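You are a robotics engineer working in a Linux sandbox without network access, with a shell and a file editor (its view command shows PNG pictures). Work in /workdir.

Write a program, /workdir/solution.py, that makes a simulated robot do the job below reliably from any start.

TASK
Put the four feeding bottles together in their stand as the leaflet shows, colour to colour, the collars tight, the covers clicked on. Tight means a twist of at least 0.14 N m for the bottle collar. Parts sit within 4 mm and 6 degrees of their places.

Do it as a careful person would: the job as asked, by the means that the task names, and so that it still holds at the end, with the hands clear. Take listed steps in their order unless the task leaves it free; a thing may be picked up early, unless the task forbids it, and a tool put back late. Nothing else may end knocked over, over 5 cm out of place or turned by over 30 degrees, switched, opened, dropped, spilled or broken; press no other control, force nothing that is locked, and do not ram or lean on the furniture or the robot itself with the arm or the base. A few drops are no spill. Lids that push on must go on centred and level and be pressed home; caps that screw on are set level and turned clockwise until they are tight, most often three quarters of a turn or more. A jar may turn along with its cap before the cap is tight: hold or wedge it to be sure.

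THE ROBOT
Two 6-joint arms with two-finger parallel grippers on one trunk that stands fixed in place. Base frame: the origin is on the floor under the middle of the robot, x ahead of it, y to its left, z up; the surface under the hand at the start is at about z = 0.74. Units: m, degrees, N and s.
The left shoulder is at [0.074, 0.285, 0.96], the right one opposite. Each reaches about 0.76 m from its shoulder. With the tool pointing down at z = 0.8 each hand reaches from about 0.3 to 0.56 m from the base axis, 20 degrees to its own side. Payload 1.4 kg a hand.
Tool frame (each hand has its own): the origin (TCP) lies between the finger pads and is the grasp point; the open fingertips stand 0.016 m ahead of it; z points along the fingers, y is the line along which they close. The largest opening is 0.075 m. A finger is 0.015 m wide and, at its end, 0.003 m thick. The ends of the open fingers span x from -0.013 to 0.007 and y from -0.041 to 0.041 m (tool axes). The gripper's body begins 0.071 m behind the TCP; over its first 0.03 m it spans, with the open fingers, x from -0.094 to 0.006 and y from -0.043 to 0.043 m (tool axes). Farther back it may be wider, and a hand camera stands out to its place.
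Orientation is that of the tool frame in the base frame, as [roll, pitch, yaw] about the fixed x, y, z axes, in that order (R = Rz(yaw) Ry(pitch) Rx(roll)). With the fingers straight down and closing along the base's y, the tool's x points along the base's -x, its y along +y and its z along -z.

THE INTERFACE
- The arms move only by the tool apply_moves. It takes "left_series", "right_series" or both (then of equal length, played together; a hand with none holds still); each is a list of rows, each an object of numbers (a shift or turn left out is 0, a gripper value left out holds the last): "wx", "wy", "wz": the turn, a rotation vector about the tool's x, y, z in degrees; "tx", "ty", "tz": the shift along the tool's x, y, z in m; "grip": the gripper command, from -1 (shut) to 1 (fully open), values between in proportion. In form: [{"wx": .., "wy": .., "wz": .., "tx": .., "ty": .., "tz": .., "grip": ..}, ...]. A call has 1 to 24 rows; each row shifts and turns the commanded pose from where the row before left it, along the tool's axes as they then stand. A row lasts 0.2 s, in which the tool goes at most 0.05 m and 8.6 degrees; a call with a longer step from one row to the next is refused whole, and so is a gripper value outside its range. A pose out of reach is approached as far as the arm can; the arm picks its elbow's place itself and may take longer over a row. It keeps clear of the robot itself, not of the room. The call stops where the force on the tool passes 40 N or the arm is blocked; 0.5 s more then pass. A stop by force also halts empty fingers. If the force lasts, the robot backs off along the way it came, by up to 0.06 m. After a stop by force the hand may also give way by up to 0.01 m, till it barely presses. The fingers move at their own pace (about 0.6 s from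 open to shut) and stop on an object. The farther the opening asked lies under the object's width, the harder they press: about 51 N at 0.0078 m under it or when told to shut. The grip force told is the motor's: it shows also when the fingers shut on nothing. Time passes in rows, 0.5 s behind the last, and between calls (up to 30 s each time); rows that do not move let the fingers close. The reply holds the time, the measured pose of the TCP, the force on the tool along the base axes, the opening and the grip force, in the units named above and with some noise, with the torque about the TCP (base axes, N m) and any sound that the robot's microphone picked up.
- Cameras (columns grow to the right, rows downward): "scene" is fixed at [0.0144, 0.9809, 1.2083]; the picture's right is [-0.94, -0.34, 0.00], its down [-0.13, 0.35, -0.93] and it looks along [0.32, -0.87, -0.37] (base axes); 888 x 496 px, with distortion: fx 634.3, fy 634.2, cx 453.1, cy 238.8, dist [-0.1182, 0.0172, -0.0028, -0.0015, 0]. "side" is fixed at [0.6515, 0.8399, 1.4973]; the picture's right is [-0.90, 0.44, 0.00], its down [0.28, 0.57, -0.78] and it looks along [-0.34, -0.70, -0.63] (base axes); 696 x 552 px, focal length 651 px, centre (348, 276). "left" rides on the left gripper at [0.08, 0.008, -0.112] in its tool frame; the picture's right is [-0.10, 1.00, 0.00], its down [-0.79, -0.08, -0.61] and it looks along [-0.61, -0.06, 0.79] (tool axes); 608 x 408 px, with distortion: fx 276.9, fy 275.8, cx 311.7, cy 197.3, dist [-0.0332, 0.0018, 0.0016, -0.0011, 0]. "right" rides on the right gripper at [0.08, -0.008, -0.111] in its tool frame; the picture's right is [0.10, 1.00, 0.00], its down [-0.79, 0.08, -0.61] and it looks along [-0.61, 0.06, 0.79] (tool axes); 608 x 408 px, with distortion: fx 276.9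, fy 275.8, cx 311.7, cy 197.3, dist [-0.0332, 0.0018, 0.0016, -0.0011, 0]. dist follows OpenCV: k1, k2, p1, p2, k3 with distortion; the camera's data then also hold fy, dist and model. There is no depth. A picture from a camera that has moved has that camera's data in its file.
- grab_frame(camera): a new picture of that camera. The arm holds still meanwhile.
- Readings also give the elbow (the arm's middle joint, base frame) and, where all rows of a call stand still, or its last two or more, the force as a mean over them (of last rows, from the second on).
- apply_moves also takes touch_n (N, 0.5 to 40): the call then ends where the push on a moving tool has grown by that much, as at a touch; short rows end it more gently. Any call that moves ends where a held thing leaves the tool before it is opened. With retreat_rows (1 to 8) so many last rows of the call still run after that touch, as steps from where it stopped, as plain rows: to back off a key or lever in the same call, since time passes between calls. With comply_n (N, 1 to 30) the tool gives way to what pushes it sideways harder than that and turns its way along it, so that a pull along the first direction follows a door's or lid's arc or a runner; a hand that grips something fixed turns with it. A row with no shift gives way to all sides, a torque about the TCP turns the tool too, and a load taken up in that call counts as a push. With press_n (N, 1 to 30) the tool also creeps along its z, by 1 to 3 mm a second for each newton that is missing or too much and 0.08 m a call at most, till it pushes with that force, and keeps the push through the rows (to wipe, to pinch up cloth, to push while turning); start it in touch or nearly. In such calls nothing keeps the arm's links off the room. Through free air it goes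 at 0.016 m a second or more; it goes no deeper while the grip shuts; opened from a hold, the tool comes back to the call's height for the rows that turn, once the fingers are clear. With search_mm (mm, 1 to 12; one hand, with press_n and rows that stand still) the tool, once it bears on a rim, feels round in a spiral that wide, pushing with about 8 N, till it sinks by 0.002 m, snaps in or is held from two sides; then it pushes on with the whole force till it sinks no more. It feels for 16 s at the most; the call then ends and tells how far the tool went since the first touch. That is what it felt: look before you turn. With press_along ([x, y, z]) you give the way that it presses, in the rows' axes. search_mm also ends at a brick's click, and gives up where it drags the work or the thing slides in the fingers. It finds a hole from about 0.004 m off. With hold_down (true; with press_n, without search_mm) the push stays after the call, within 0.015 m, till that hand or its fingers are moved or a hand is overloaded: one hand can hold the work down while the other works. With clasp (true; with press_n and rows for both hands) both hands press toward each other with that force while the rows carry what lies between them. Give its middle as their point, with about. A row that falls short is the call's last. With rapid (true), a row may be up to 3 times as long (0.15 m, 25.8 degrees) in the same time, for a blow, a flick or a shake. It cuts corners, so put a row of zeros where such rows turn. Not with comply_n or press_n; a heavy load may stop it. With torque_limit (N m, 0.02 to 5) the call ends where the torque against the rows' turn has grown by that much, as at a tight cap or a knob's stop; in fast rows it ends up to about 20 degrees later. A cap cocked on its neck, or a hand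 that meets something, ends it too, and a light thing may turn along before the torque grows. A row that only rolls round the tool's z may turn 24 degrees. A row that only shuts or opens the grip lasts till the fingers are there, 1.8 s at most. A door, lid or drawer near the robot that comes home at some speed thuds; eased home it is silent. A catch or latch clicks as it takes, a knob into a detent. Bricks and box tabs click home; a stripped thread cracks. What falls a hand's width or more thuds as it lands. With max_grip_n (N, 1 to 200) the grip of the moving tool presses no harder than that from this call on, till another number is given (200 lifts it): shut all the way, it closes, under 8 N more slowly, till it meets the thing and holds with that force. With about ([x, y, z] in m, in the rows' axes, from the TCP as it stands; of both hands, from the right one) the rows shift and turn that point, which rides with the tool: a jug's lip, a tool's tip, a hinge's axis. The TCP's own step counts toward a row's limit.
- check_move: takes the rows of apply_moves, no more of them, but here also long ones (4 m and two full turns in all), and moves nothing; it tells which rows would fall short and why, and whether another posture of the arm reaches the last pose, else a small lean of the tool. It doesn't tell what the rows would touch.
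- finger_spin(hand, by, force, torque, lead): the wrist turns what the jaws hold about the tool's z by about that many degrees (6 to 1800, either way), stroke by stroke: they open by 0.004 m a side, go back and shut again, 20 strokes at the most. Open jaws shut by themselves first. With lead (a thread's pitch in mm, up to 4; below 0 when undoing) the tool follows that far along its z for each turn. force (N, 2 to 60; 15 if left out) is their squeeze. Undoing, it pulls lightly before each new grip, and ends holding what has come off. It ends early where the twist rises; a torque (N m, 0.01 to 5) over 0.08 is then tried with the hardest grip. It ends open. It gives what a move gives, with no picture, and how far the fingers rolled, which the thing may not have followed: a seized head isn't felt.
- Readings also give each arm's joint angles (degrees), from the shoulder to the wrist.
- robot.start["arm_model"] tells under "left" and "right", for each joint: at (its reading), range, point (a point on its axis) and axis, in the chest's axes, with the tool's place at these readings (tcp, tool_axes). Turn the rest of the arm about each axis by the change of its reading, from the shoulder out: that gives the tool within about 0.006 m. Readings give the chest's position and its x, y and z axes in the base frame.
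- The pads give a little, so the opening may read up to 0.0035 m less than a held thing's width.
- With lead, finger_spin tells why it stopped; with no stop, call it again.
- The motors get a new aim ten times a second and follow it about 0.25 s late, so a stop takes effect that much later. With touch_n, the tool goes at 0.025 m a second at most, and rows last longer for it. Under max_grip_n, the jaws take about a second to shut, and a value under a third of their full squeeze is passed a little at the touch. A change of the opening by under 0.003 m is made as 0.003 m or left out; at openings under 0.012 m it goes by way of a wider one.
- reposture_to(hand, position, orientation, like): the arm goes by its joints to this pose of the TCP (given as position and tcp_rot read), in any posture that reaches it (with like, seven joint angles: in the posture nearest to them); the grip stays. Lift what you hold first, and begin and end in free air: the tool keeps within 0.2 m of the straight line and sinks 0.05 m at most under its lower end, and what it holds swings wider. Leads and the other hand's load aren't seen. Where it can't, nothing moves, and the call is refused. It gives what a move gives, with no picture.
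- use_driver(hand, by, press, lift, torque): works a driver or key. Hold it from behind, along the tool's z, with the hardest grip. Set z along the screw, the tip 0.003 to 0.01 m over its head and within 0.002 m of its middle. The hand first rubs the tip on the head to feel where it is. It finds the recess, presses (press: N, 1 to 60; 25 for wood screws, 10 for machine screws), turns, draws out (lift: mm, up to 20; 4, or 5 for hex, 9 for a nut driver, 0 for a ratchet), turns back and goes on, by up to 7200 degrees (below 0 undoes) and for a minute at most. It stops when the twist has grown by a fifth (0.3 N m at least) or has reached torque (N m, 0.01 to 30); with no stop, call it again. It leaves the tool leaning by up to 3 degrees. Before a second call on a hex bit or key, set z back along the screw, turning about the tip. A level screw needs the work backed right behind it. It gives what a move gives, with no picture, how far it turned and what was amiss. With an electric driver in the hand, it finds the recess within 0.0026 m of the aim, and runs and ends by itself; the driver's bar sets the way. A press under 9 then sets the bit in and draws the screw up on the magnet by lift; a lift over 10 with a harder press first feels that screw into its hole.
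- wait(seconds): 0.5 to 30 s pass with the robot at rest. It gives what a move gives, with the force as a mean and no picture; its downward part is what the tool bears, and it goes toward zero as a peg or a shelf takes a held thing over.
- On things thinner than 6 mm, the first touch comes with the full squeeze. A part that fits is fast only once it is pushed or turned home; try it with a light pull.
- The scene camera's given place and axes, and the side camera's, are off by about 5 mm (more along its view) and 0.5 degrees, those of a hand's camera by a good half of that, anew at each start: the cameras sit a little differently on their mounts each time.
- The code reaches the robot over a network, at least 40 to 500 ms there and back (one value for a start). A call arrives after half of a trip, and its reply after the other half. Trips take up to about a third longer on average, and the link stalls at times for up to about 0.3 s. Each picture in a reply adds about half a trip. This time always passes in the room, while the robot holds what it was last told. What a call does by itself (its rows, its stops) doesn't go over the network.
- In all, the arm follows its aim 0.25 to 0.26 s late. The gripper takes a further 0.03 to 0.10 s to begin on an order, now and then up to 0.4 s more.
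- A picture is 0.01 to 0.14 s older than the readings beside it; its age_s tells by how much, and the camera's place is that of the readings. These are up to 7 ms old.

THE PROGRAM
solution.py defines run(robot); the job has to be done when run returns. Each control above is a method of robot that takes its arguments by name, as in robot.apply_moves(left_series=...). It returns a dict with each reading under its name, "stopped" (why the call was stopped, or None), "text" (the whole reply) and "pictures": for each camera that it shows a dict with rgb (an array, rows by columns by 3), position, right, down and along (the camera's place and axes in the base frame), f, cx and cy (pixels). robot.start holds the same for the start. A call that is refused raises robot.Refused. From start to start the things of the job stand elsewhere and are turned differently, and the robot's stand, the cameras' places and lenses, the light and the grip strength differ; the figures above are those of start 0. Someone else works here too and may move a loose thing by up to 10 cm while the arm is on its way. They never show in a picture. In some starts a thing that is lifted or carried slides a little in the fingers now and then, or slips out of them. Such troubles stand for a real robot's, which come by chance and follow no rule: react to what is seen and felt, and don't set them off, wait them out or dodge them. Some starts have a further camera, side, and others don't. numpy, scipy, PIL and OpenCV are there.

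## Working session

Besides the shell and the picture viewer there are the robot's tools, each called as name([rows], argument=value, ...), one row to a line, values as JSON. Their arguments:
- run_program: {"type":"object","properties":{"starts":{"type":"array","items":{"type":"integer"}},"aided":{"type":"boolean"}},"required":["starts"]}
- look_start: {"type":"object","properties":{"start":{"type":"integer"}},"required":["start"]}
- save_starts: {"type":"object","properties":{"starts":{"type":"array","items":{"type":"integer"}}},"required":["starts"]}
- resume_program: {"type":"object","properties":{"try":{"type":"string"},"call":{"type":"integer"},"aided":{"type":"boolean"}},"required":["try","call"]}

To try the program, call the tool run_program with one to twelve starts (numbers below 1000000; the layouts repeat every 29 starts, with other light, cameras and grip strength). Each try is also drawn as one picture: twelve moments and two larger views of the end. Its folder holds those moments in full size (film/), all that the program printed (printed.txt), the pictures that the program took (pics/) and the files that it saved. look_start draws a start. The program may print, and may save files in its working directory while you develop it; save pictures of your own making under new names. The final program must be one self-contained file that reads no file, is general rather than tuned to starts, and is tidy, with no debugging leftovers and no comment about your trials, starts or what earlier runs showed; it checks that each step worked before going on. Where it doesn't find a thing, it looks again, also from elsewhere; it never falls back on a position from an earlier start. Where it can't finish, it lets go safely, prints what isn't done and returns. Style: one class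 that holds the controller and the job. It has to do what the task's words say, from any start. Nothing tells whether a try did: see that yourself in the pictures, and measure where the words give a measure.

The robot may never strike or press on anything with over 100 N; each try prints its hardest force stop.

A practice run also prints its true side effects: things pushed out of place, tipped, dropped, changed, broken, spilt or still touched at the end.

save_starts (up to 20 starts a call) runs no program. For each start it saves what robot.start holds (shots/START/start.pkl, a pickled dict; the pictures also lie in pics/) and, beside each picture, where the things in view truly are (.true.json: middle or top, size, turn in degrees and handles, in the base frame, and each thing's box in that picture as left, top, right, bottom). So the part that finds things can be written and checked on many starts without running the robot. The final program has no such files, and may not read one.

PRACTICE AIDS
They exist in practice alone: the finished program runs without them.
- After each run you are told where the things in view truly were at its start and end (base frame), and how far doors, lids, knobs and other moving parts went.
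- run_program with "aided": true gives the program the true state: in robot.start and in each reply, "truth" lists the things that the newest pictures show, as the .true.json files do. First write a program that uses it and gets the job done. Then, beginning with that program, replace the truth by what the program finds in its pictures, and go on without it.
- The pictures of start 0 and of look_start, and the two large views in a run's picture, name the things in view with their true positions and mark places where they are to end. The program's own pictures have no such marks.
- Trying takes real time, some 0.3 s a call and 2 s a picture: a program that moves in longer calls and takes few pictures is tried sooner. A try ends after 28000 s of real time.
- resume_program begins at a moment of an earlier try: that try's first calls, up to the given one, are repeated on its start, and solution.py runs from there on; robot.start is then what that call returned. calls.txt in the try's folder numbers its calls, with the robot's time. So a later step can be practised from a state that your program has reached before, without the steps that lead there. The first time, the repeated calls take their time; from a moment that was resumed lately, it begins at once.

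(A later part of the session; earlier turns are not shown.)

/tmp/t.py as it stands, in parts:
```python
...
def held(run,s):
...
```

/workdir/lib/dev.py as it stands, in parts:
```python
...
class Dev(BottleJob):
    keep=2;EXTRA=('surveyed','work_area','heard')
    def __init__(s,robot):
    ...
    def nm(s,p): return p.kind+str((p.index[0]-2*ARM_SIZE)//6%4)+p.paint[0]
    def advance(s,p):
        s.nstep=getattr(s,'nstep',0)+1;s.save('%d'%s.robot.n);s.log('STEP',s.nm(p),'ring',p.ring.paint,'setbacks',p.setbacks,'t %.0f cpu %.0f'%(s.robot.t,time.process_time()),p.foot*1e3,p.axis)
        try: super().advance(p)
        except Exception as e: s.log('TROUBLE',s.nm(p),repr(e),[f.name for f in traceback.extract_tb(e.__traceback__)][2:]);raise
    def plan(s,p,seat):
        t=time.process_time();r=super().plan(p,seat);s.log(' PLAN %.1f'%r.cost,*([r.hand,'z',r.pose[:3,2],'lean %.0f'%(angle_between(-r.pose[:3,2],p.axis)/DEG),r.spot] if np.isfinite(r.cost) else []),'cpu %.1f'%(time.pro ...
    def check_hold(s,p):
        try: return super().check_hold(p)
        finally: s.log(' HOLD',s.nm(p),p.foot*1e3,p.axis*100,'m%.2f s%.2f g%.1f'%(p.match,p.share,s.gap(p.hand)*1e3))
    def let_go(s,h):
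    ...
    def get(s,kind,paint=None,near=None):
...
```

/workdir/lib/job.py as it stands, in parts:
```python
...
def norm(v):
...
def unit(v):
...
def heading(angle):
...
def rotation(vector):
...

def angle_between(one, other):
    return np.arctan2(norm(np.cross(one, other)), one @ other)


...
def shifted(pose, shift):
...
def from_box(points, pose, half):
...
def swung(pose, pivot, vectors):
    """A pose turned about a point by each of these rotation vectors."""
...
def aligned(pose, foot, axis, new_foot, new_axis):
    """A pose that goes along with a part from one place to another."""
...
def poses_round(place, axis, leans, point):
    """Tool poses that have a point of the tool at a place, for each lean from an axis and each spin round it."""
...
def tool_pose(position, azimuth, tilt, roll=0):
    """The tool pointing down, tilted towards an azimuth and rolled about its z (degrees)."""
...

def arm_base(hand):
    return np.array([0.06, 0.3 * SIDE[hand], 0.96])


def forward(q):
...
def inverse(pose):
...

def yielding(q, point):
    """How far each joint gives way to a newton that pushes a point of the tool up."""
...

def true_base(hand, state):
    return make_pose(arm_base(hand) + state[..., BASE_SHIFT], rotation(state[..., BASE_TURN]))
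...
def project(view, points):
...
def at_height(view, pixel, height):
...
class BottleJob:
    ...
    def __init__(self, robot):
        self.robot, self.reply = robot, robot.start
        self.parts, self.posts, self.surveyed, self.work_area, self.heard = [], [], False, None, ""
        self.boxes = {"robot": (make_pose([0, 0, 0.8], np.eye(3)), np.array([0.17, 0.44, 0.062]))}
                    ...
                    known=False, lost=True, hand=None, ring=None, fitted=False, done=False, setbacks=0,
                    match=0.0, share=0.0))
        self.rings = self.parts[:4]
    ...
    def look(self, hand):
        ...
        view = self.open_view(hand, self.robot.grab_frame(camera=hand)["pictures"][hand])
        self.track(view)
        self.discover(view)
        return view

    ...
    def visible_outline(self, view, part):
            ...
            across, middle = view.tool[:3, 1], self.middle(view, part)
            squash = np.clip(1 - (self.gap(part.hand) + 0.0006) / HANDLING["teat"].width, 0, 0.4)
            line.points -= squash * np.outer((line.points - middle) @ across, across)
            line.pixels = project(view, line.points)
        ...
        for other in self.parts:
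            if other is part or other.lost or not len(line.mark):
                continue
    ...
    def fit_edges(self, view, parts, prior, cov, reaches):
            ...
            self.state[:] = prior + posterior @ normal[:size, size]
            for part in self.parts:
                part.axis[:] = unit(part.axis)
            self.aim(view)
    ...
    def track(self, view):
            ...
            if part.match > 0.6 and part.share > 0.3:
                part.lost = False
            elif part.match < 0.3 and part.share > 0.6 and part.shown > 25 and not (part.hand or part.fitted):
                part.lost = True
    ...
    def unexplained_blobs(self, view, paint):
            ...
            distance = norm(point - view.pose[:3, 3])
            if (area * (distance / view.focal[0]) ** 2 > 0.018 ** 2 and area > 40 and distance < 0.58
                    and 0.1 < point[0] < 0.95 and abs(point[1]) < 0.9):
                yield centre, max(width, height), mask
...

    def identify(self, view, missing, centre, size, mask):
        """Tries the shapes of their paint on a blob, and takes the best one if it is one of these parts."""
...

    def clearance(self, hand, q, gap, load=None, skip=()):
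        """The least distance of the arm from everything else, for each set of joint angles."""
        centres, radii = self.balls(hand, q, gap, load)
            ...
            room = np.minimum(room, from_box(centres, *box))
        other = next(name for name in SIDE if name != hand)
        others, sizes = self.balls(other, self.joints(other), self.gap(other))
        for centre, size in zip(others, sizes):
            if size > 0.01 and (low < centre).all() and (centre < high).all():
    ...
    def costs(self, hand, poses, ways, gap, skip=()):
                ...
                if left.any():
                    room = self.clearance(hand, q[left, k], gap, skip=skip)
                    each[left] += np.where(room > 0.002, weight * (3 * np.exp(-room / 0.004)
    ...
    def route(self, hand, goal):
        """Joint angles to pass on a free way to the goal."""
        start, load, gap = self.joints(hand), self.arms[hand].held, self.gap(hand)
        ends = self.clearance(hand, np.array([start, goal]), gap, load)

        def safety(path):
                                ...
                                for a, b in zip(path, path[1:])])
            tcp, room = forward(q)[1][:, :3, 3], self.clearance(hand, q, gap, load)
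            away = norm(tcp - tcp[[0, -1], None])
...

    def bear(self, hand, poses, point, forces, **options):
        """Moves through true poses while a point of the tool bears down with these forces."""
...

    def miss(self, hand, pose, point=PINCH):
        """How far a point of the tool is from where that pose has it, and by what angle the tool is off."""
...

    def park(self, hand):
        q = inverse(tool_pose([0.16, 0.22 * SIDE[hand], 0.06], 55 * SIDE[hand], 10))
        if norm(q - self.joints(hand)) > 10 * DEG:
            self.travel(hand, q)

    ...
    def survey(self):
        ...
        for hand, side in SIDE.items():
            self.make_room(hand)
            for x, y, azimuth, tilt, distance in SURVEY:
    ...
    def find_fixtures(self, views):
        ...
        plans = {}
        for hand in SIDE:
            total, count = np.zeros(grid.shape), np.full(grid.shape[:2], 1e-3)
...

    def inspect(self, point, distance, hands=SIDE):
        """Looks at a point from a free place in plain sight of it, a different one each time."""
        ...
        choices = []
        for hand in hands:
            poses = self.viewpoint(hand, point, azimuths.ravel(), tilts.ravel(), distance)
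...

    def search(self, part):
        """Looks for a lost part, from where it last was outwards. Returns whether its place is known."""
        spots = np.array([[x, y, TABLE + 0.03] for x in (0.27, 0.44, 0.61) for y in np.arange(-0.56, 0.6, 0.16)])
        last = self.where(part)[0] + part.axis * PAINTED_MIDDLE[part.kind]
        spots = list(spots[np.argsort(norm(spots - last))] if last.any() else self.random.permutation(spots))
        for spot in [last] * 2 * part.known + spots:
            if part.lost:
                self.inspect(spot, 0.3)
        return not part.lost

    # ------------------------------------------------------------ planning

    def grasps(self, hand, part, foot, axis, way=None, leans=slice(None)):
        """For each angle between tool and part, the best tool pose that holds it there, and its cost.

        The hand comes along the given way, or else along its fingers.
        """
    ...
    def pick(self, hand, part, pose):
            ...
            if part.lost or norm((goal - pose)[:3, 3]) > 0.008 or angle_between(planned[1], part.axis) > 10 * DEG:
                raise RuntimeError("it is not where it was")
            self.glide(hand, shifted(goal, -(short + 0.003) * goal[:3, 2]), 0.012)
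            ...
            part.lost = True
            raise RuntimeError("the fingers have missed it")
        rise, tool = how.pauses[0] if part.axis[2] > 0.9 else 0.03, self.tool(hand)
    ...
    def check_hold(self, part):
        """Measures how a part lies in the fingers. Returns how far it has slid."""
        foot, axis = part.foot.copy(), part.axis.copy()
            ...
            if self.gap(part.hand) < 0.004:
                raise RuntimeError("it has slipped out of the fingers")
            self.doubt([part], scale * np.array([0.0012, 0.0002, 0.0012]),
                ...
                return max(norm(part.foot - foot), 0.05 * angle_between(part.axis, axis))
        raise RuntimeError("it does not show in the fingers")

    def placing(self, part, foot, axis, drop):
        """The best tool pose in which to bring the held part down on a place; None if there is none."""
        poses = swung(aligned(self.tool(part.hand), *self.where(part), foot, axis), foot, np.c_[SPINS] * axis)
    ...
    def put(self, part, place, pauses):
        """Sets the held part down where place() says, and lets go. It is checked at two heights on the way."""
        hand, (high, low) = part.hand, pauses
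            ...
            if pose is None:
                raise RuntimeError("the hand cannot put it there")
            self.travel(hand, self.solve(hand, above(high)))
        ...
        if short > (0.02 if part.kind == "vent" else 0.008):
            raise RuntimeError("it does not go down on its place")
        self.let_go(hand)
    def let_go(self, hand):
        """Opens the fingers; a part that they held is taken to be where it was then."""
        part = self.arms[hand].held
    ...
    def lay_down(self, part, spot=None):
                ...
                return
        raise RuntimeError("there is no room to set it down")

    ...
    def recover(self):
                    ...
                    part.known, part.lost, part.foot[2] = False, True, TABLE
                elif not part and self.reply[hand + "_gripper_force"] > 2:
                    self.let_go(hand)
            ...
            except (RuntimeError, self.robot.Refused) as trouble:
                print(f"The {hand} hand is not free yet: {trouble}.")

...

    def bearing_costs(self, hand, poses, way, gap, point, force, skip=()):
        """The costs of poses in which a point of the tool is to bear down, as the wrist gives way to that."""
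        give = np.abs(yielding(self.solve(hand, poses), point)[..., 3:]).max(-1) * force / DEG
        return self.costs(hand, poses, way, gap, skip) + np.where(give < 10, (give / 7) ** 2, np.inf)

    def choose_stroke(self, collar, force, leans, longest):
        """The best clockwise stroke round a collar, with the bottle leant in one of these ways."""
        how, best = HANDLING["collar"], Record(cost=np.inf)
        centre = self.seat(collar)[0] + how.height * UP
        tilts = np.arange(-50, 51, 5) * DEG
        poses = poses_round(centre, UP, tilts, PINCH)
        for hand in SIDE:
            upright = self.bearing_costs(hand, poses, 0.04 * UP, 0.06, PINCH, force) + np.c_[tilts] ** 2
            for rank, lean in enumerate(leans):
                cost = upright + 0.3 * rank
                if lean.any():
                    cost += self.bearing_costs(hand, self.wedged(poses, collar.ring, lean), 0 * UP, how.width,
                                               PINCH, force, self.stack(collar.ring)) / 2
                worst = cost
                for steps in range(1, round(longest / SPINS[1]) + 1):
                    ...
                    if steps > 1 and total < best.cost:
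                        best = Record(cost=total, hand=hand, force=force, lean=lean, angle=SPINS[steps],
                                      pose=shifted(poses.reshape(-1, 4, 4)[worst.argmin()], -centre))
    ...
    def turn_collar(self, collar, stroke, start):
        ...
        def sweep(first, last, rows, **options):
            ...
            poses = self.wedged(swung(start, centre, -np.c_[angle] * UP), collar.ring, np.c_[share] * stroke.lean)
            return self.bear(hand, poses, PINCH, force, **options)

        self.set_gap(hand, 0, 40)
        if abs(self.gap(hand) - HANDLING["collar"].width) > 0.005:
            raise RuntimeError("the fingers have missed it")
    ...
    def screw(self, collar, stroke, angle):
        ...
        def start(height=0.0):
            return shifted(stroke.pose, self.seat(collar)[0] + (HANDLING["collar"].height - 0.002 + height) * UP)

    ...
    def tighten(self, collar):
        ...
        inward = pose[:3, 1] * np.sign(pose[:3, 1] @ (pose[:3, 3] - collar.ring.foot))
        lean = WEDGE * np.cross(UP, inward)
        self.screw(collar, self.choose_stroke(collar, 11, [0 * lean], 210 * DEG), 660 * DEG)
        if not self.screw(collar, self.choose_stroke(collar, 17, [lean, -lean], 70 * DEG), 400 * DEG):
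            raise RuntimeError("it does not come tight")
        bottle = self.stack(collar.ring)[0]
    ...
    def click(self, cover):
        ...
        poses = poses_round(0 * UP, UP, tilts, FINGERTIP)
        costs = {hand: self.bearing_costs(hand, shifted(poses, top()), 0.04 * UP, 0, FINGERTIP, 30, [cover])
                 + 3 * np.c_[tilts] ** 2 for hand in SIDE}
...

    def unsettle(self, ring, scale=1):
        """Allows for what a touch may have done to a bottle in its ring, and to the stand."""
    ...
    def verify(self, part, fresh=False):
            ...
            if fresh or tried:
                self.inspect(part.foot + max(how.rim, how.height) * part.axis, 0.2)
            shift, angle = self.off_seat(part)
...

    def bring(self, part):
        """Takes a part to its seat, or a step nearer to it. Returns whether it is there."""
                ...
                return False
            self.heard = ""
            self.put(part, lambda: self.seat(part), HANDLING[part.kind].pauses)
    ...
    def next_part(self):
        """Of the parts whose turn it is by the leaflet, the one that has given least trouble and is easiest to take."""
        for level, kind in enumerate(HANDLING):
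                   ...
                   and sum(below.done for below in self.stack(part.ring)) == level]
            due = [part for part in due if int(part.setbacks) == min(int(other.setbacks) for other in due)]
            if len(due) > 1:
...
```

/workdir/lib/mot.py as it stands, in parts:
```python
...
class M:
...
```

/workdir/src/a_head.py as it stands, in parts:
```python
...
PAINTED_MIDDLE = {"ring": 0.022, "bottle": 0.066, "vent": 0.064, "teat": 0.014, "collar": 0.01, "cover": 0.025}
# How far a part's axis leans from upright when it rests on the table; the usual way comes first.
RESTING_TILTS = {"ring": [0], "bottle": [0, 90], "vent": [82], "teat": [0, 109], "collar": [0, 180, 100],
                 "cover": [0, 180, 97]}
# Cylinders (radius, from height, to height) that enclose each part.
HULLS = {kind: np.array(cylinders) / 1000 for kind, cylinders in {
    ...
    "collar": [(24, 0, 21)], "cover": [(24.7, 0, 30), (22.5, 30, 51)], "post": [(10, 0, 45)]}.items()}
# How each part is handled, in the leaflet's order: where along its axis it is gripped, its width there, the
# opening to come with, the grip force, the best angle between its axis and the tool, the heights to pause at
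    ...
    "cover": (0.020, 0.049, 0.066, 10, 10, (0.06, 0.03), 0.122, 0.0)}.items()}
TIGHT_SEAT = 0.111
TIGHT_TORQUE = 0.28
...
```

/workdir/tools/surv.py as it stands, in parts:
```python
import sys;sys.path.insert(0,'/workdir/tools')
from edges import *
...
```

View /workdir/v/a.jpg

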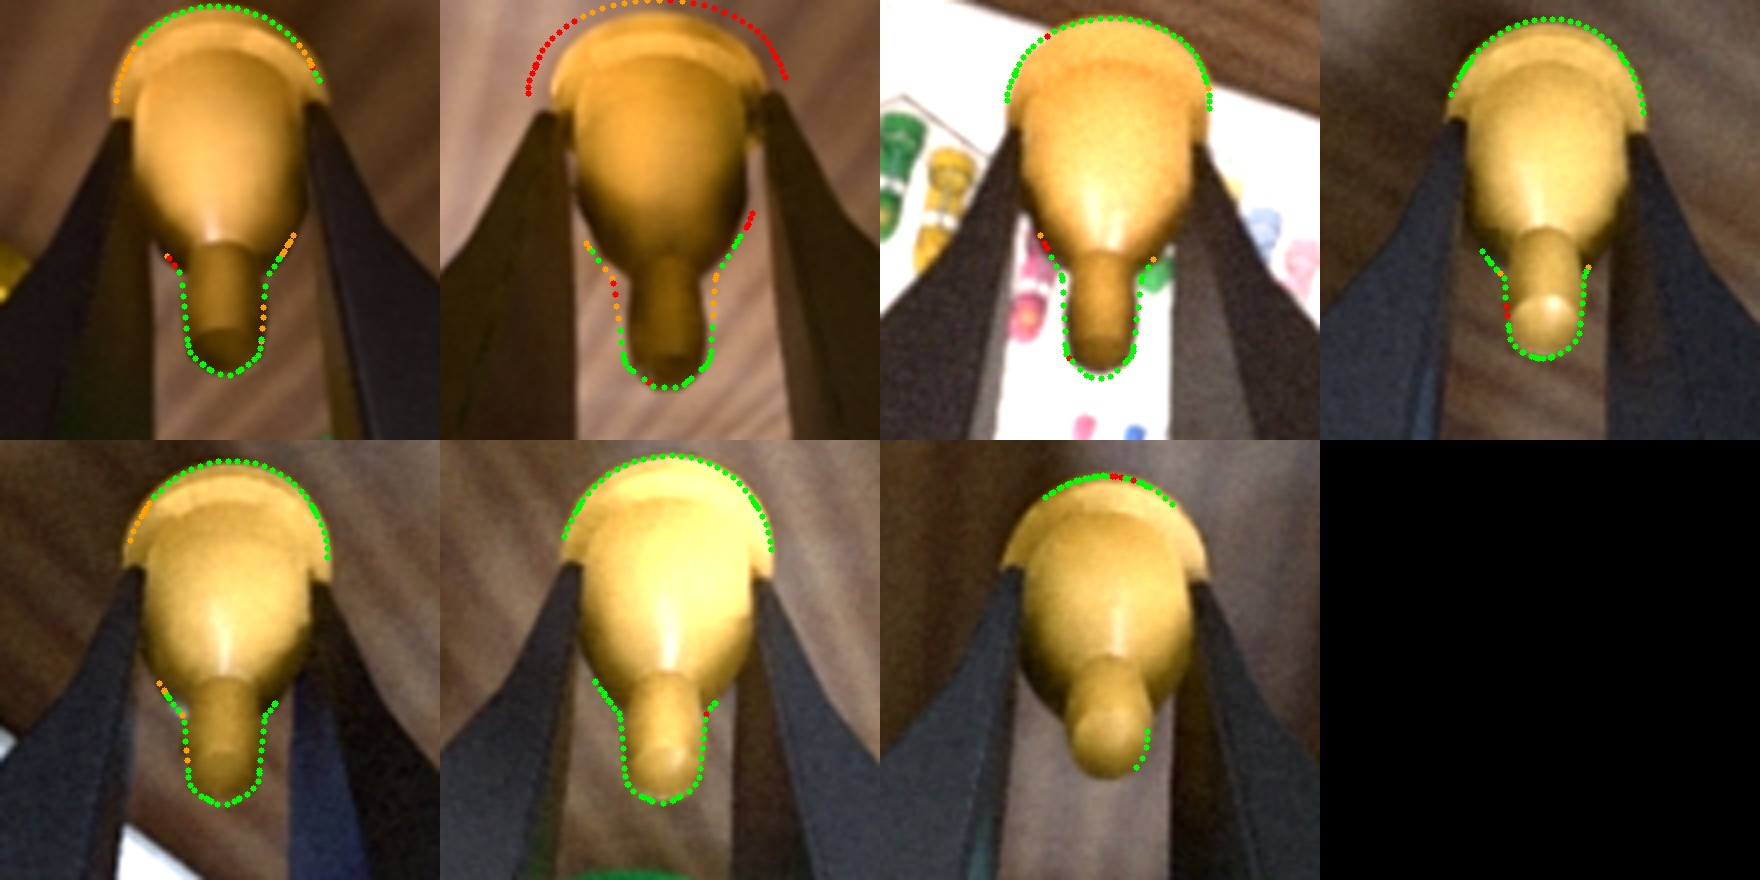

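```bash
cd /workdir; cp -r src /tmp/src_024; python3 - <<'E'
import sys,re;sys.path.insert(0,'tools')
from ed import sub
def cut(f,a,b,new):
    f='/workdir/'+f;s=open(f).read();i=s.index(a);j=s.index(b,i) if b else len(s);open(f,'w').write(s[:i]+new+s[j:])
# ---- head
cut('src/a_head.py','# How far a part\'s axis leans','# Cylinders (radius','''# How far a part's axis leans from upright when it rests on the table; first the usual way, then on its side.
RESTING_TILTS = {"ring": [0], "bottle": [0, 90], "vent": [82], "teat": [0, 109], "collar": [0, 88, 180],
                 "cover": [0, 92, 180]}
''')
cut('src/a_head.py','# How each part is handled','TIGHT_SEAT','''# Grips: where along the axis, the width there, and the opening to come with. Parts are fitted with the first.
GRIPS = {kind: [Record(height=height / 1000, width=width / 1000, opening=opening / 1000)
                for height, width, opening in grips] for kind, grips in {
    "bottle": [(83, 50, 68), (55, 50, 60), (117, 36, 48)], "vent": [(90, 34, 47), (80, 27, 38), (58, 9, 22)],
    "teat": [(13.5, 28, 46), (32, 11, 24)], "collar": [(11, 48, 64), (11, 48, 56)],
    "cover": [(20, 49, 66), (38, 43, 53)]}.items()}
# How each part is handled, in the leaflet's order: the grip force, the best angle between its axis and the tool,
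# the heights to pause at over its seat, that seat's height over the bottle's foot, and where along its axis
# the part rests on the seat.
HANDLING = {kind: Record(**dict(zip("force lean pauses seat rim".split(), row))) for kind, row in {
    "bottle": (30, 15, (0.05, 0.035), 0.0, 0.0), "vent": (20, 65, (0.105, 0.04), 0.034, 0.089),
    "teat": (6, 15, (0.035, 0.015), 0.126, 0.0), "collar": (25, 10, (0.062, 0.03), 0.1145, 0.0),
    "cover": (10, 10, (0.06, 0.03), 0.122, 0.0)}.items()}
TEAT_SQUASH = 0.2
''')
# ---- geometry
cut('src/b_geom.py','def yielding','def true_base','''def yielding(q, point, force):
    """How far each joint's aim has to lead for a point of the tool to push with a force."""
    places = forward(q[..., None, :] + 1e-6 * np.eye(7, 6))[1][..., :3, :] @ np.r_[point, 1]
    work = (places * force[..., None, :]).sum(-1)
    return (work[..., :6] - work[..., 6:]) / 1e-6 * (1 / JOINT_STIFFNESS + JOINT_GIVE)


def parked(hand):
    return inverse(tool_pose([0.16, 0.22 * SIDE[hand], 0.06], 55 * SIDE[hand], 10))


''')
sub('src/b_geom.py','''def arm_base(hand):''','''def other_hand(hand):
    return next(name for name in SIDE if name != hand)


def arm_base(hand):''')
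sub('src/b_geom.py','''def angle_between(''','''def axes_at(tilts):
    """Axes that lean from upright by these angles (degrees), all the way round."""
    return [np.sin(tilt) * heading(azimuth) + np.cos(tilt) * UP for tilt in np.multiply(tilts, DEG)
            for azimuth in np.linspace(0, 2 * np.pi, max(1, round(24 * np.sin(tilt))), endpoint=False)]


def angle_between(''')
# ---- move
sub('src/e_move.py','''    def clearance(self, hand, q, gap, load=None, skip=()):
        """The least distance of the arm from everything else, for each set of joint angles."""''','''    def clearance(self, hand, q, other_q, gap, load=None, skip=()):
        """The least distance of the arm from the other arm and everything else, for each set of joint angles."""''')
sub('src/e_move.py','''        other = next(name for name in SIDE if name != hand)
        others, sizes = self.balls(other, self.joints(other), self.gap(other))
''','''        others, sizes = self.balls(other_hand(hand), other_q, FULL_GAP)
''')
sub('src/e_move.py','self.clearance(hand, q[left, k], gap, skip=skip)','self.clearance(hand, q[left, k], parked(other_hand(hand)), gap, skip=skip)')
sub('src/e_move.py','''        start, load, gap = self.joints(hand), self.arms[hand].held, self.gap(hand)
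        ends = self.clearance(hand, np.array([start, goal]), gap, load)''','''        start, given = self.joints(hand), (self.joints(other_hand(hand)), self.gap(hand), self.arms[hand].held)
        ends = self.clearance(hand, np.array([start, goal]), *given)''')
sub('src/e_move.py','self.clearance(hand, q, gap, load)','self.clearance(hand, q, *given)')
cut('src/e_move.py','    def bear(','    def miss(','''    def bear(self, hand, poses, point, forces, way=-UP, **options):
        """Moves through true poses while a point of the tool pushes that way with these forces."""
        q = self.solve(hand, np.broadcast_to(poses, (len(forces), 4, 4)))
        return self.play(hand, forward(q + yielding(q, point, np.c_[forces] * way))[1], pushing=True, **options)

''')
cut('src/e_move.py','    def park(',None,'''    def park(self, hand):
        if norm(parked(hand) - self.joints(hand)) > 10 * DEG:
            self.travel(hand, parked(hand))
''')
for f in 'f_survey h_handle i_job'.split(): sub('src/%s.py'%f,'self.make_room(hand)','self.park(other_hand(hand))',0)
# ---- seeing
sub('src/d_see.py','''match=0.0, share=0.0))''','''sightings=0, match=0.0, share=0.0))''')
sub('src/d_see.py','''            squash = np.clip(1 - (self.gap(part.hand) + 0.0006) / HANDLING["teat"].width, 0, 0.4)
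            line.points -= squash * np.outer''','''            line.points -= TEAT_SQUASH * np.outer''')
sub('src/d_see.py','''                part.lost = False
            elif''','''                part.lost, part.sightings = False, part.sightings + 1
            elif''')
sub('src/d_see.py','''            if other is part or other.lost or not len(line.mark):''','''            if other.index is part.index or other.lost or not len(line.mark):''')
sub('src/d_see.py','''            if (area * (distance / view.focal[0]) ** 2 > 0.018 ** 2 and area > 40 and distance < 0.58
                    and 0.1 < point[0] < 0.95 and abs(point[1]) < 0.9):''','''            above = np.array([at_height(view, centre, TABLE + height) for height in (0.09, 0.14, 0.19)])
            printed = "leaflet" in self.boxes and from_box(above, *self.boxes["leaflet"]).min() < 0
            if (area * (distance / view.focal[0]) ** 2 > 0.018 ** 2 and area > 40 and distance < 0.58
                    and 0.1 < point[0] < 0.95 and abs(point[1]) < 0.9 and not printed):''')
cut('src/d_see.py','    def identify(',None,'''    def best_fit(self, view, guesses, spreads):
        """Fits the likeliest of some guesses at a part to the picture's edges. Returns the best, if any fits."""
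        saved, tried, best = self.state.copy(), [], None
        for guess in sorted(guesses, key=lambda guess: -guess.score):
            if guess.score < 0.3 or len(tried) == 4 + len(guesses) // 60:
                break
            if any(other.kind == guess.kind and norm(other.foot - guess.foot) < 0.008
                   and angle_between(other.axis, guess.axis) < 20 * DEG for other in tried):
                continue
            tried.append(guess)
            probe = Record(**{**vars(guess.part), "kind": guess.kind})
            probe.foot[:], probe.axis[:] = guess.foot, guess.axis
            cov = np.zeros_like(self.cov)
            cov[probe.index, probe.index] = np.square(spreads(guess.axis))
            self.fit_edges(view, [probe], self.state.copy(), cov, (4, 3, 2, 2))
            if probe.match > 0.5 and probe.support > (best.support if best else -np.inf):
                best = Record(**{**vars(probe), "foot": probe.foot.copy(), "axis": probe.axis.copy()})
            self.state[:] = saved
        return best

    def identify(self, view, missing, centre, size, mask):
        """Tries the shapes of their paint on a blob, and takes the best one if it is one of these parts."""
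        image = view.paint[missing[0].paint] * cv2.dilate(mask, np.ones((3, 3)))

        def guesses(kind, axes, lift=0.0):
            """The shape with each of these axes, moved over the table to where it best covers the blob."""
            for axis in axes:
                offset = axis * PAINTED_MIDDLE[kind]
                height = TABLE + lift + (kind != "ring") * resting_height(kind, axis) + offset[2]
                middle = at_height(view, centre, height)
                for window in (min(40, size // 2 + 2), 10):
                    shift, score = best_shift(image, outline(view, kind, middle - offset, axis), window)
                    middle = at_height(view, project(view, middle) + shift, height)
                    if score < 0.25 or norm(shift) < 4:
                        break
                yield Record(part=missing[0], kind=kind, foot=middle - offset, axis=axis, score=score)

        def resting(axis):
            return np.r_[0.01, 0.01, np.array([0.003, 0.15, 0.15, 0.05]) * (abs(axis[2]) < 0.9)]

        def propped(_):
            return np.r_[np.full(3, 0.015), np.full(3, 0.15)]

        wanted = dict.fromkeys(part.kind for part in missing if self.surveyed and part.kind != "ring")
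        kinds = dict.fromkeys(part.kind for part in self.parts if part.paint == missing[0].paint)
        spreads = resting
        best = self.best_fit(view, [guess for kind in kinds for guess in guesses(
            kind, axes_at(RESTING_TILTS[kind][:None if kind in wanted else 1]))], spreads)
        if wanted and not (best and best.match > 0.85):  # it may lean on something or lie on it
            aloft = at_height(view, centre, TABLE + 0.14)
            lifts = [0.0, 0.025] + [0.125] * any(norm((ring.foot - aloft)[:2]) < 0.04 for ring in self.rings)
            other = self.best_fit(view, [guess for kind in wanted for lift in lifts
                                         for guess in guesses(kind, axes_at(range(0, 181, 15)), lift)], propped)
            if other and (not best or other.support > best.support + 0.3 * best.shown):
                best, spreads = other, propped
        choices = [part for part in missing if best and part.kind == best.kind]
        if not choices or best.match < 0.72 or best.share < 0.6 or best.support < 12:
            return False
        part = min(choices, key=lambda choice: norm(choice.foot - best.foot))
        part.known, part.lost, part.sightings = True, False, -2 if spreads is propped else 0
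        self.set_part(part, best.foot, best.axis, [0.05, 0.05, spreads(best.axis)[2] + 0.0001],
                      spreads(best.axis)[:2:-1])
        self.cov = self.fit_edges(view, [part], self.state.copy(), self.cov, (2, 2))
        return True

    def find_in_fingers(self, view, part):
        """Searches a view for a held part that may have slid or swung, and takes the new pose if it fits better."""
        guesses = []
        for swing in rotation(np.outer(np.arange(-48, 49, 8) * DEG, [0, 1, 0])):
            for slide in [0 * UP, *(size * np.roll(heading(angle * DEG), -1)[[2, 1, 0]] * [1, 0, 1]
                                    for size in (0.004, 0.008, 0.013) for angle in range(0, 360, 45))]:
                pass
''')
s=open('src/d_see.py').read();s=s[:s.index('    def find_in_fingers')]+'''    def find_in_fingers(self, view, part):
        """Searches a view for a held part that may have slid or swung, and takes a pose that fits better."""
        guesses, down = [], unit(-view.tool[2, :3] * [1, 0, 1])
        for swing in rotation(np.outer(np.arange(-48, 49, 8) * DEG, [0, 1, 0])):
            for slide in np.arange(-0.006, 0.025, 0.003):
                guess = Record(part=part, kind=part.kind, index=part.index, hand=part.hand, paint=part.paint,
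                               foot=PINCH + swing @ (part.foot - PINCH) + slide * down, axis=swing @ part.axis)
                guess.score = best_shift(view.paint[part.paint], self.visible_outline(view, guess)[0], 2)[1]
                guesses.append(guess)
        best = self.best_fit(view, guesses, lambda _: [0.004, 0.001, 0.004, 0.07, 0.01, 0.07])
        if best and best.match > part.match + 0.15 and best.share > 0.6 * part.share:
            self.set_part(part, best.foot, best.axis, [0.002, 0.001, 0.002], [0.01, 0.04, 0.01])
            self.cov = self.fit_edges(view, [part], self.state.copy(), self.cov, (2, 2))
'''
open('src/d_see.py','w').write(s)
# ---- survey
cut('src/f_survey.py','    def search(',None,'''    def search(self, part):
        """Looks for a lost part, from where it last was outwards. Returns whether its place is known."""
        def middle():
            return part.foot + part.axis * PAINTED_MIDDLE[part.kind]

        spots = np.array([[x, y, TABLE + 0.03] for x in (0.27, 0.44, 0.61) for y in np.arange(-0.56, 0.6, 0.16)])
        if part.foot.any():
            spots = [middle()] * 3 + list(spots[np.argsort(norm(spots - middle()))])
        for spot in spots:
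            if part.lost:
                self.inspect(spot, 0.3)
            for _ in range(6):
                if not part.lost and part.sightings < 0:  # an odd pose has to hold from other sides, too
                    self.inspect(middle(), 0.25)
        return not part.lost
''')
sub('src/f_survey.py','''    def inspect(self, point, distance, hands=SIDE):''','''    def inspect(self, point, distance):''')
sub('src/f_survey.py','for hand in hands:','for hand in SIDE:')
sub('src/f_survey.py','''            for part in self.parts:
                if not part.lost and not part.hand and norm(''','''            for eye in self.eyes[-3:]:
                cost += 3 * (norm(sight - unit(eye - point)) < 0.45)
            for part in self.parts:
                if not part.lost and not part.hand and norm(''')
sub('src/d_see.py','''        self.track(view)
        self.discover(view)
''','''        self.eyes.append(view.pose[:3, 3])
        self.track(view)
        self.discover(view)
''')
sub('src/d_see.py','''        self.parts, self.posts, self.surveyed, self.work_area, self.heard = [], [], False, None, ""''','''        self.parts, self.posts, self.eyes = [], [], []
        self.surveyed, self.work_area, self.heard = False, None, ""''')
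sub('lib/dev.py',"EXTRA=('surveyed','work_area','heard')","EXTRA=('surveyed','work_area','heard','eyes')")
E
cat > src/g_plan.py <<'E'

    # ------------------------------------------------------------ planning

    def grasps(self, hand, part, grip, place=None, way=None, leans=slice(None)):
        """For each angle between tool and part, the best tool pose that holds it at a place, and its cost.

        Without a place, the part is where it lies. The hand comes along the given way, or else along its fingers.
        """
        foot, axis = place or self.where(part)
        poses = poses_round(foot + grip.height * axis, axis, LEANS, PINCH)
        ways = -STANDOFF * poses[leans, :, :3, 2] if way is None else way
        cost = np.full(poses.shape[:2], np.inf)
        cost[leans] = self.costs(hand, poses[leans], ways, grip.opening, [part] if place else [])
        return poses[np.arange(len(LEANS)), cost.argmin(1)], cost.min(1)

    def free_spots(self, part, near, tilt):
        """Places on the table for a part that rests at that tilt, the roomiest and nearest first."""
        low, high = self.work_area
        spots = np.array([[x, y, TABLE + 0.01] for x in np.arange(low[0], high[0], 0.03)
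                          for y in np.arange(low[1], high[1], 0.03)])
        room = np.full(len(spots), 0.12)
        for other in self.parts:
            if other.known and not other.hand and other is not part:
                for share in (0, 1):
                    end = other.foot + share * PROFILES[other.kind][-1, 1] * other.axis
                    size = {"ring": 0.075, "bottle": 0.05}.get(other.kind, 0.025)
                    room = np.minimum(room, norm((spots - end)[:, :2]) - size)
        for box in self.fixtures():
            room = np.minimum(room, from_box(spots, *box))
        length = PROFILES[part.kind][-1, 1] * (tilt > 0)
        merit = np.where(room > max(0.04, 0.01 + length / 2), room - 0.25 * norm((spots - near)[:, :2]), -np.inf)
        while np.isfinite(merit.max()):
            spot = spots[merit.argmax()] * [1, 1, 0]
            merit[norm((spots - spot)[:, :2]) < 0.05] = -np.inf
            for axis in axes_at([tilt])[::3]:
                yield spot + (TABLE + resting_height(part.kind, axis)) * UP - length / 2 * axis * [1, 1, 0], axis

    def plan(self, part, seat=None):
        """How to bring a part to a seat, or without one out of the way.

        Gives the cost, the hand, the grip, the pose to pick it in, and a spot if it is to be set down first.
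        """
        how, usual, best = HANDLING[part.kind], GRIPS[part.kind][0], Record(cost=np.inf)
        awkward = ((LEANS / DEG - how.lean) / 50) ** 2
        awkward = np.minimum(awkward, 0.5 + awkward[::-1])
        fits = {hand: self.grasps(hand, part, usual, (seat, UP), how.pauses[0] * UP)[1] + awkward
                for hand in SIDE if seat is not None}
        picks = [(hand, grip, *self.grasps(hand, part, grip)) for hand in SIDE for grip in GRIPS[part.kind]]

        def consider(hand, grip, poses, total, spot):
            if total.min() < best.cost:
                vars(best).update(cost=total.min(), hand=hand, grip=grip, pose=poses[total.argmin()], spot=spot)

        for hand, grip, poses, cost in picks:
            if fits and grip is usual:
                consider(hand, grip, poses, cost + fits[hand], None)
        giver, _, _, cost = min(picks, key=lambda pick: pick[3].min())
        taker = min(fits, key=lambda hand: fits[hand].min(), default=giver)
        enough = cost.min() + (fits[taker].min() + RESTING_COST if fits else 0) + DETOUR + 2 * RESTING_COST
        near = np.array([0.38, 0.12 * (SIDE[taker] + SIDE[giver]), TABLE])
        for tilt in RESTING_TILTS[part.kind][:2 if part.axis[2] < -0.4 else 1]:
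            for tried, spot in enumerate(self.free_spots(part, near, tilt)):
                if best.cost <= enough + tried / 20 or tried > 80:
                    break
                onward = min(((self.grasps(hand, part, usual, spot, leans=np.isfinite(cost))[1] + cost).min()
                              for hand, cost in fits.items()), default=0)
                for hand, grip, poses, cost in picks:
                    total = cost + DETOUR + onward + (grip is not usual)
                    if total.min() < best.cost:
                        total += self.grasps(hand, part, grip, spot, 0.03 * UP, np.isfinite(cost))[1]
                        consider(hand, grip, poses, total, spot)
        return best

    def plan_without(self, other, part, seat):
        """The cost of bringing a part to its seat if another part were out of the way."""
        other.known = False
        cost = self.plan(part, seat).cost
        other.known = True
        return cost
E
cat > src/h_handle.py <<'E'

    # ------------------------------------------------------------ handling

    def pick(self, part, plan):
        """Takes a part up as planned, following it with the camera on the way in."""
        hand, pose, how, planned = plan.hand, plan.pose, HANDLING[part.kind], self.where(part)
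        self.park(other_hand(hand))
        self.set_gap(hand, plan.grip.opening)
        self.travel(hand, self.solve(hand, shifted(pose, -STANDOFF * pose[:3, 2])))
        for short, within in ((0.025, 0.003), (0.0, 0.0015)):
            self.doubt([part], [0.002, 0.002, 0], [0, 0, 0.03])
            self.look(hand)
            part.lost |= part.share > 0.4 and part.match < 0.4
            goal = aligned(pose, *planned, *self.where(part))
            if part.lost or norm((goal - pose)[:3, 3]) > 0.008 or angle_between(planned[1], part.axis) > 10 * DEG:
                raise RuntimeError("it is not where it was")
            self.glide(hand, shifted(goal, -(short + 0.003) * goal[:3, 2]), 0.012)
            self.settle(hand, shifted(goal, -short * goal[:3, 2]), within)
        self.set_gap(hand, 0, how.force)
        if not 0.5 * plan.grip.width < self.gap(hand) < plan.grip.opening - 0.003:
            part.lost = True
            raise RuntimeError("the fingers have missed it")
        tool = self.tool(hand)
        at_stand = from_box(part.foot, *self.stand()) < 0.02 or part.foot[2] > TABLE + 0.03
        foot, axis = ([1, 0, 1] * (vector @ tool[:3, :3]) for vector in (part.foot - tool[:3, 3], part.axis))
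        part.hand, part.grip, self.arms[hand].held = hand, plan.grip, part
        self.set_part(part, foot, axis, [0.001, 0.001, 0.001], 0.01)
        self.rise(hand, how.pauses[0] if at_stand else 0.03)
        self.check_hold(part)

    def check_hold(self, part, strict=True):
        """Measures how a part lies in the fingers. Returns how far it has slid."""
        if self.gap(part.hand) < 0.003:
            raise RuntimeError("it has slipped out of the fingers")
        foot, axis = part.foot.copy(), part.axis.copy()
        self.doubt([part], [0.0012, 0.0002, 0.0012], [0.003, 0.02, 0.003], PINCH)
        view = self.look(part.hand)
        if part.match < 0.7:
            self.find_in_fingers(view, part)
        if strict and part.match < 0.45 and part.share > 0.15:
            raise RuntimeError("it does not show in the fingers")
        return max(norm(part.foot - foot), 0.05 * angle_between(part.axis, axis))

    def placing(self, part, foot, axis, drop):
        """The best tool pose in which to bring the held part down on a place; None if there is none."""
        poses = swung(aligned(self.tool(part.hand), *self.where(part), foot, axis), foot, np.c_[SPINS] * axis)
        cost = self.costs(part.hand, poses, drop * UP, part.grip.opening)
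        return poses[cost.argmin()] if np.isfinite(cost.min()) else None

    def put(self, part, place, pauses, strict=True):
        """Sets the held part down where place() says, and lets go. It is checked at two heights on the way."""
        hand, (high, low) = part.hand, pauses

        def above(height):
            return shifted(aligned(pose, *self.where(part, pose), *place()), height * UP)

        for _ in range(4):
            pose = self.placing(part, *place(), high)
            if pose is None:
                raise RuntimeError("the hand cannot put it there")
            self.travel(hand, self.solve(hand, above(high)))
            if self.check_hold(part, strict) < 0.005:
                break
        self.settle(hand, above(high), 0.002, part.foot)
        self.glide(hand, above(low + 0.002), 0.015)
        self.check_hold(part, strict and part.kind != "vent")
        self.settle(hand, above(low), 0.0012, part.foot)
        self.glide(hand, above(0.003), 0.006)
        self.bear(hand, above(0), part.foot, [1.5, 3, 3])
        short = self.where(part)[0][2] - place()[0][2]
        self.bear(hand, above(short), part.foot, [1.5, 0])
        if self.gap(hand) < 0.003:
            raise RuntimeError("it has slipped out of the fingers")
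        if strict and short > (0.02 if part.kind == "vent" else 0.008):
            raise RuntimeError("it does not go down on its place")
        self.let_go(hand)

    def let_go(self, hand):
        """Opens the fingers; a part that they held is taken to be where it was then."""
        part = self.arms[hand].held
        if part:
            self.set_part(part, *self.where(part), 0.004, 0.1)
            part.hand = self.arms[hand].held = None
        self.set_gap(hand, part.grip.opening if part else self.gap(hand) + 0.014)

    def lay_down(self, part, planned=None):
        """Sets the held part down on the table, at the planned spot or at one that the hand can get to."""
        hand, near = part.hand, self.where(part)[0]
        spots = [spot for tilt in RESTING_TILTS[part.kind] for spot in self.free_spots(part, near, tilt)]
        for spot in [planned] * bool(planned) + spots:
            if self.placing(part, *spot, 0.03) is not None:
                self.put(part, lambda: spot, (0.03, 0.012), strict=False)
                lying = abs(spot[1][2]) < 0.9
                self.set_part(part, *spot, [0.004, 0.004, 0.0003], np.array([0.005, 0.005, 0.1]) * lying)
                self.rise(hand, 0.05)
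                self.look(hand)
                return
        raise RuntimeError("there is no room to set it down")

    def free_hand(self, hand):
        """After a setback: opens the fingers, lifts the hand clear, and lays down what it still holds."""
        part = self.arms[hand].held
        self.call("wait", seconds=0.5)
        if part and self.gap(hand) < 0.003:
            self.let_go(hand)
            part.known, part.lost, part.foot[2] = False, True, TABLE
        elif not part and self.reply[hand + "_gripper_force"] > 2:
            self.let_go(hand)
        if self.tool(hand)[2, 3] < TABLE + 0.22:
            self.rise(hand, HANDLING[part.kind].pauses[0] if self.arms[hand].held else 0.05)
        if self.arms[hand].held:
            self.check_hold(part, strict=False)
            self.lay_down(part)

    def recover(self):
        for hand, arm in self.arms.items():
            for _ in range(3):
                try:
                    self.free_hand(hand)
                    break
                except (RuntimeError, self.robot.Refused) as trouble:
                    print(f"The {hand} hand is not free yet: {trouble}.")
            if arm.held:
                arm.held.lost = True
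                self.let_go(hand)
E
python3 - <<'E'
import sys,re;sys.path.insert(0,'/workdir/tools')
from ed import sub
def cut(f,a,b,new):
    f='/workdir/'+f;s=open(f).read();i=s.index(a);j=s.index(b,i) if b else len(s);open(f,'w').write(s[:i]+new+s[j:])
F='src/i_job.py'
cut(F,'    def bearing_costs','        best = ' if 0 else '                worst = cost','''    def bearing_costs(self, hand, poses, way, gap, point, force, skip=()):
        """The costs of poses in which a point of the tool is to push, as the wrist gives way to that."""
        give = np.abs(yielding(self.solve(hand, poses), point, force)[..., 3:]).max(-1) / DEG
        return self.costs(hand, poses, way, gap, skip) + np.where(give < 10, (give / 7) ** 2, np.inf)

    def choose_stroke(self, collar, force, pushes, longest):
        """The best clockwise stroke round a collar, bearing down with a force and with one of these side pushes."""
        grip, best = GRIPS["collar"][0], Record(cost=np.inf)
        centre = self.seat(collar)[0] + grip.height * UP
        tilts = np.arange(-50, 51, 5) * DEG
        poses = poses_round(centre, UP, tilts, PINCH)
        for hand in SIDE:
            upright = self.bearing_costs(hand, poses, 0.04 * UP, 0.06, PINCH, -force * UP) + np.c_[tilts] ** 2
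            for rank, push in enumerate(pushes):
                cost, lean = upright + 0.3 * rank, WEDGE * np.cross(UP, unit(push))
                if push.any():
                    cost += self.bearing_costs(hand, self.wedged(poses, collar.ring, lean), 0 * UP, grip.width,
                                               PINCH, push - force * UP, self.stack(collar.ring)) / 2
''')
sub(F,'best = Record(cost=total, hand=hand, force=force, lean=lean, angle=SPINS[steps],','best = Record(cost=total, hand=hand, force=force, push=push, lean=lean, angle=SPINS[steps],')
sub(F,'return self.bear(hand, poses, PINCH, force, **options)','return self.bear(hand, poses, PINCH, force, np.c_[share] * stroke.push / stroke.force - UP, **options)')
sub(F,'HANDLING["collar"].width','GRIPS["collar"][0].width');sub(F,'HANDLING["collar"].height','GRIPS["collar"][0].height')
cut(F,'        lean = WEDGE * np.cross(UP, inward)','            raise RuntimeError("it does not come tight")','''        self.screw(collar, self.choose_stroke(collar, 11, [0 * inward], 210 * DEG), 560 * DEG)
        if not self.screw(collar, self.choose_stroke(collar, 15, [4 * inward, -4 * inward], 70 * DEG), 400 * DEG):
''')
sub(F,'FINGERTIP, 30, [cover])','FINGERTIP, -30 * UP, [cover])')
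sub(F,'max(how.rim, how.height)','GRIPS[part.kind][0].height')
cut(F,'    def bring(','            self.heard = ""','''    def make_way(self, others):
        """Takes the first of these parts that a hand can get at to a free spot."""
        for other in others:
            plan = self.plan(other)
            if np.isfinite(plan.cost):
                self.pick(other, plan)
                return self.lay_down(other, plan.spot)
        raise RuntimeError("no hand can get it to its place")

    def bring(self, part):
        """Takes a part to its seat, or a step nearer to it. Returns whether it is there."""
        seat = self.seat(part)[0]
        shift, angle = self.off_seat(part)
        if shift > 0.004 or angle > 7 * DEG:
            loose = [other for other in self.parts[4:] if other is not part and not (other.lost or other.fitted)]
            on_seat = [other for other in loose if self.apart(other, seat) < 0.03]
            if on_seat:
                self.make_way(on_seat)
                return False
            plan = self.plan(part, seat)
            if not np.isfinite(plan.cost):
                self.make_way(other for other in loose if min(self.apart(other, seat), self.apart(other, part.foot)) < 0.14
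                              and np.isfinite(self.plan_without(other, part, seat)))
                return False
            self.pick(part, plan)
            if plan.spot:
                self.lay_down(part, plan.spot)
                return False
''')
sub(F,'''    def unsettle(''','''    @staticmethod
    def apart(part, point):
        """How far a part's axis passes from a point, seen from above."""
        return norm((part.foot + np.linspace(0, PROFILES[part.kind][-1, 1], 7)[:, None] * part.axis - point)[:, :2]).min()

    def unsettle(''')
cut(F,'            due = [part for part in due if int(','            if due:\n','''            due = [part for part in due if part.setbacks // 3 == min(other.setbacks for other in due) // 3]
            if len(due) > 1:
                return min(due, key=lambda part: 0 if part.setbacks or part.fitted or part.lost else min(
                    self.grasps(hand, part, GRIPS[kind][0])[1].min() for hand in SIDE))
''')
sub(F,'the one that has given least trouble and is easiest to take."""','the one in hand or else the one that is easiest to take."""')
D='lib/dev.py'
sub(D,"def plan(s,p,seat):","def plan(s,p,seat=None):")
sub(D,"[r.hand,'z'","[s.nm(p),r.hand,'h%.0f'%(r.grip.height*1e3),'z'")
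sub(D,"def check_hold(s,p):\n        try: return super().check_hold(p)","def check_hold(s,p,strict=True):\n        s.old=p.foot.copy(),p.axis.copy()\n        try: return super().check_hold(p,strict)")
sub(D,"s.gap(p.hand)*1e3))","s.gap(p.hand)*1e3),*(['SLID',d*1e3,'%.0f'%a] if (a:=angle_between(p.axis,s.old[1])/DEG)>4 or norm(d:=p.foot-s.old[0]+p.grip.height*(p.axis-s.old[1]))>.0025 else []))".replace("(a:=angle_between(p.axis,s.old[1])/DEG)>4 or norm(d:=p.foot-s.old[0]+p.grip.height*(p.axis-s.old[1]))>.0025","((a:=angle_between(p.axis,s.old[1])/DEG)>4)|(norm(d:=p.foot-s.old[0]+p.grip.height*(p.axis-s.old[1]))>.0025)"))
sub(D,"        s.nstep=","        if s.robot.t>s.cap: raise SystemError('cap')\n        s.nstep=")
sub(D,"keep=2;","keep=2;cap=2500;")
E
tools/build.sh; python3 -m pyflakes lib/job.py 2>/dev/null; python3 tools/surv.py 023 0 7 8 22
```

```text
0 missing [] rin 48:82/95 ven 26:70/87 tea 18:85/100 col 24:82/97 cov 19:74/92 bot 14:88/96
    shift [-5.69 -3.65 -0.07] turn -0.32 err b1.6 v1.3 t0.7 b2.0 v1.4 t1.1 b1.8 v0.8 t1.8 b2.1 v1.6 t1.9 c2.0 c2.2 c1.7 miss []
7 missing [] rin 48:90/96 bot 24:87/95 tea 19:86/97 cov 32:77/95 ven 27:50/77 col 15:84/94
    shift [ 5.84 -1.26 -0.08] turn -0.22 err b0.9 v1.6 t0.4 b1.4 v1.3 t1.3 b0.7 v1.4 t0.8 b1.4 v0.9 t0.9 c1.0 c0.3 c2.5 miss []
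8 missing [('vent', 'pale blue', False)] rin 48:93/98 ven 23:67/87 tea 37:90/100 col 29:93/100 cov 26:86/93 bot 17:92/96
    shift [-11.92  -2.02  -0.12] turn -0.00 err b1.6 v0.8 t1.0 b0.8 v1.1 t0.4 b0.7 t0.7 b1.1 v1.0 t0.5 c1.2 c1.1 c0.5 miss ['vent']
22 missing [] rin 48:81/96 bot 23:92/96 ven 30:61/83 tea 26:79/100 cov 38:80/95 col 24:81/95
    shift [ 2.33 -4.28  0.06] turn -0.26 err b1.9 v1.1 t0.7 b0.6 v1.1 t0.6 b1.8 v0.5 t1.8 b2.2 v1.1 t1.4 c1.5 c1.1 c1.6 miss []
```

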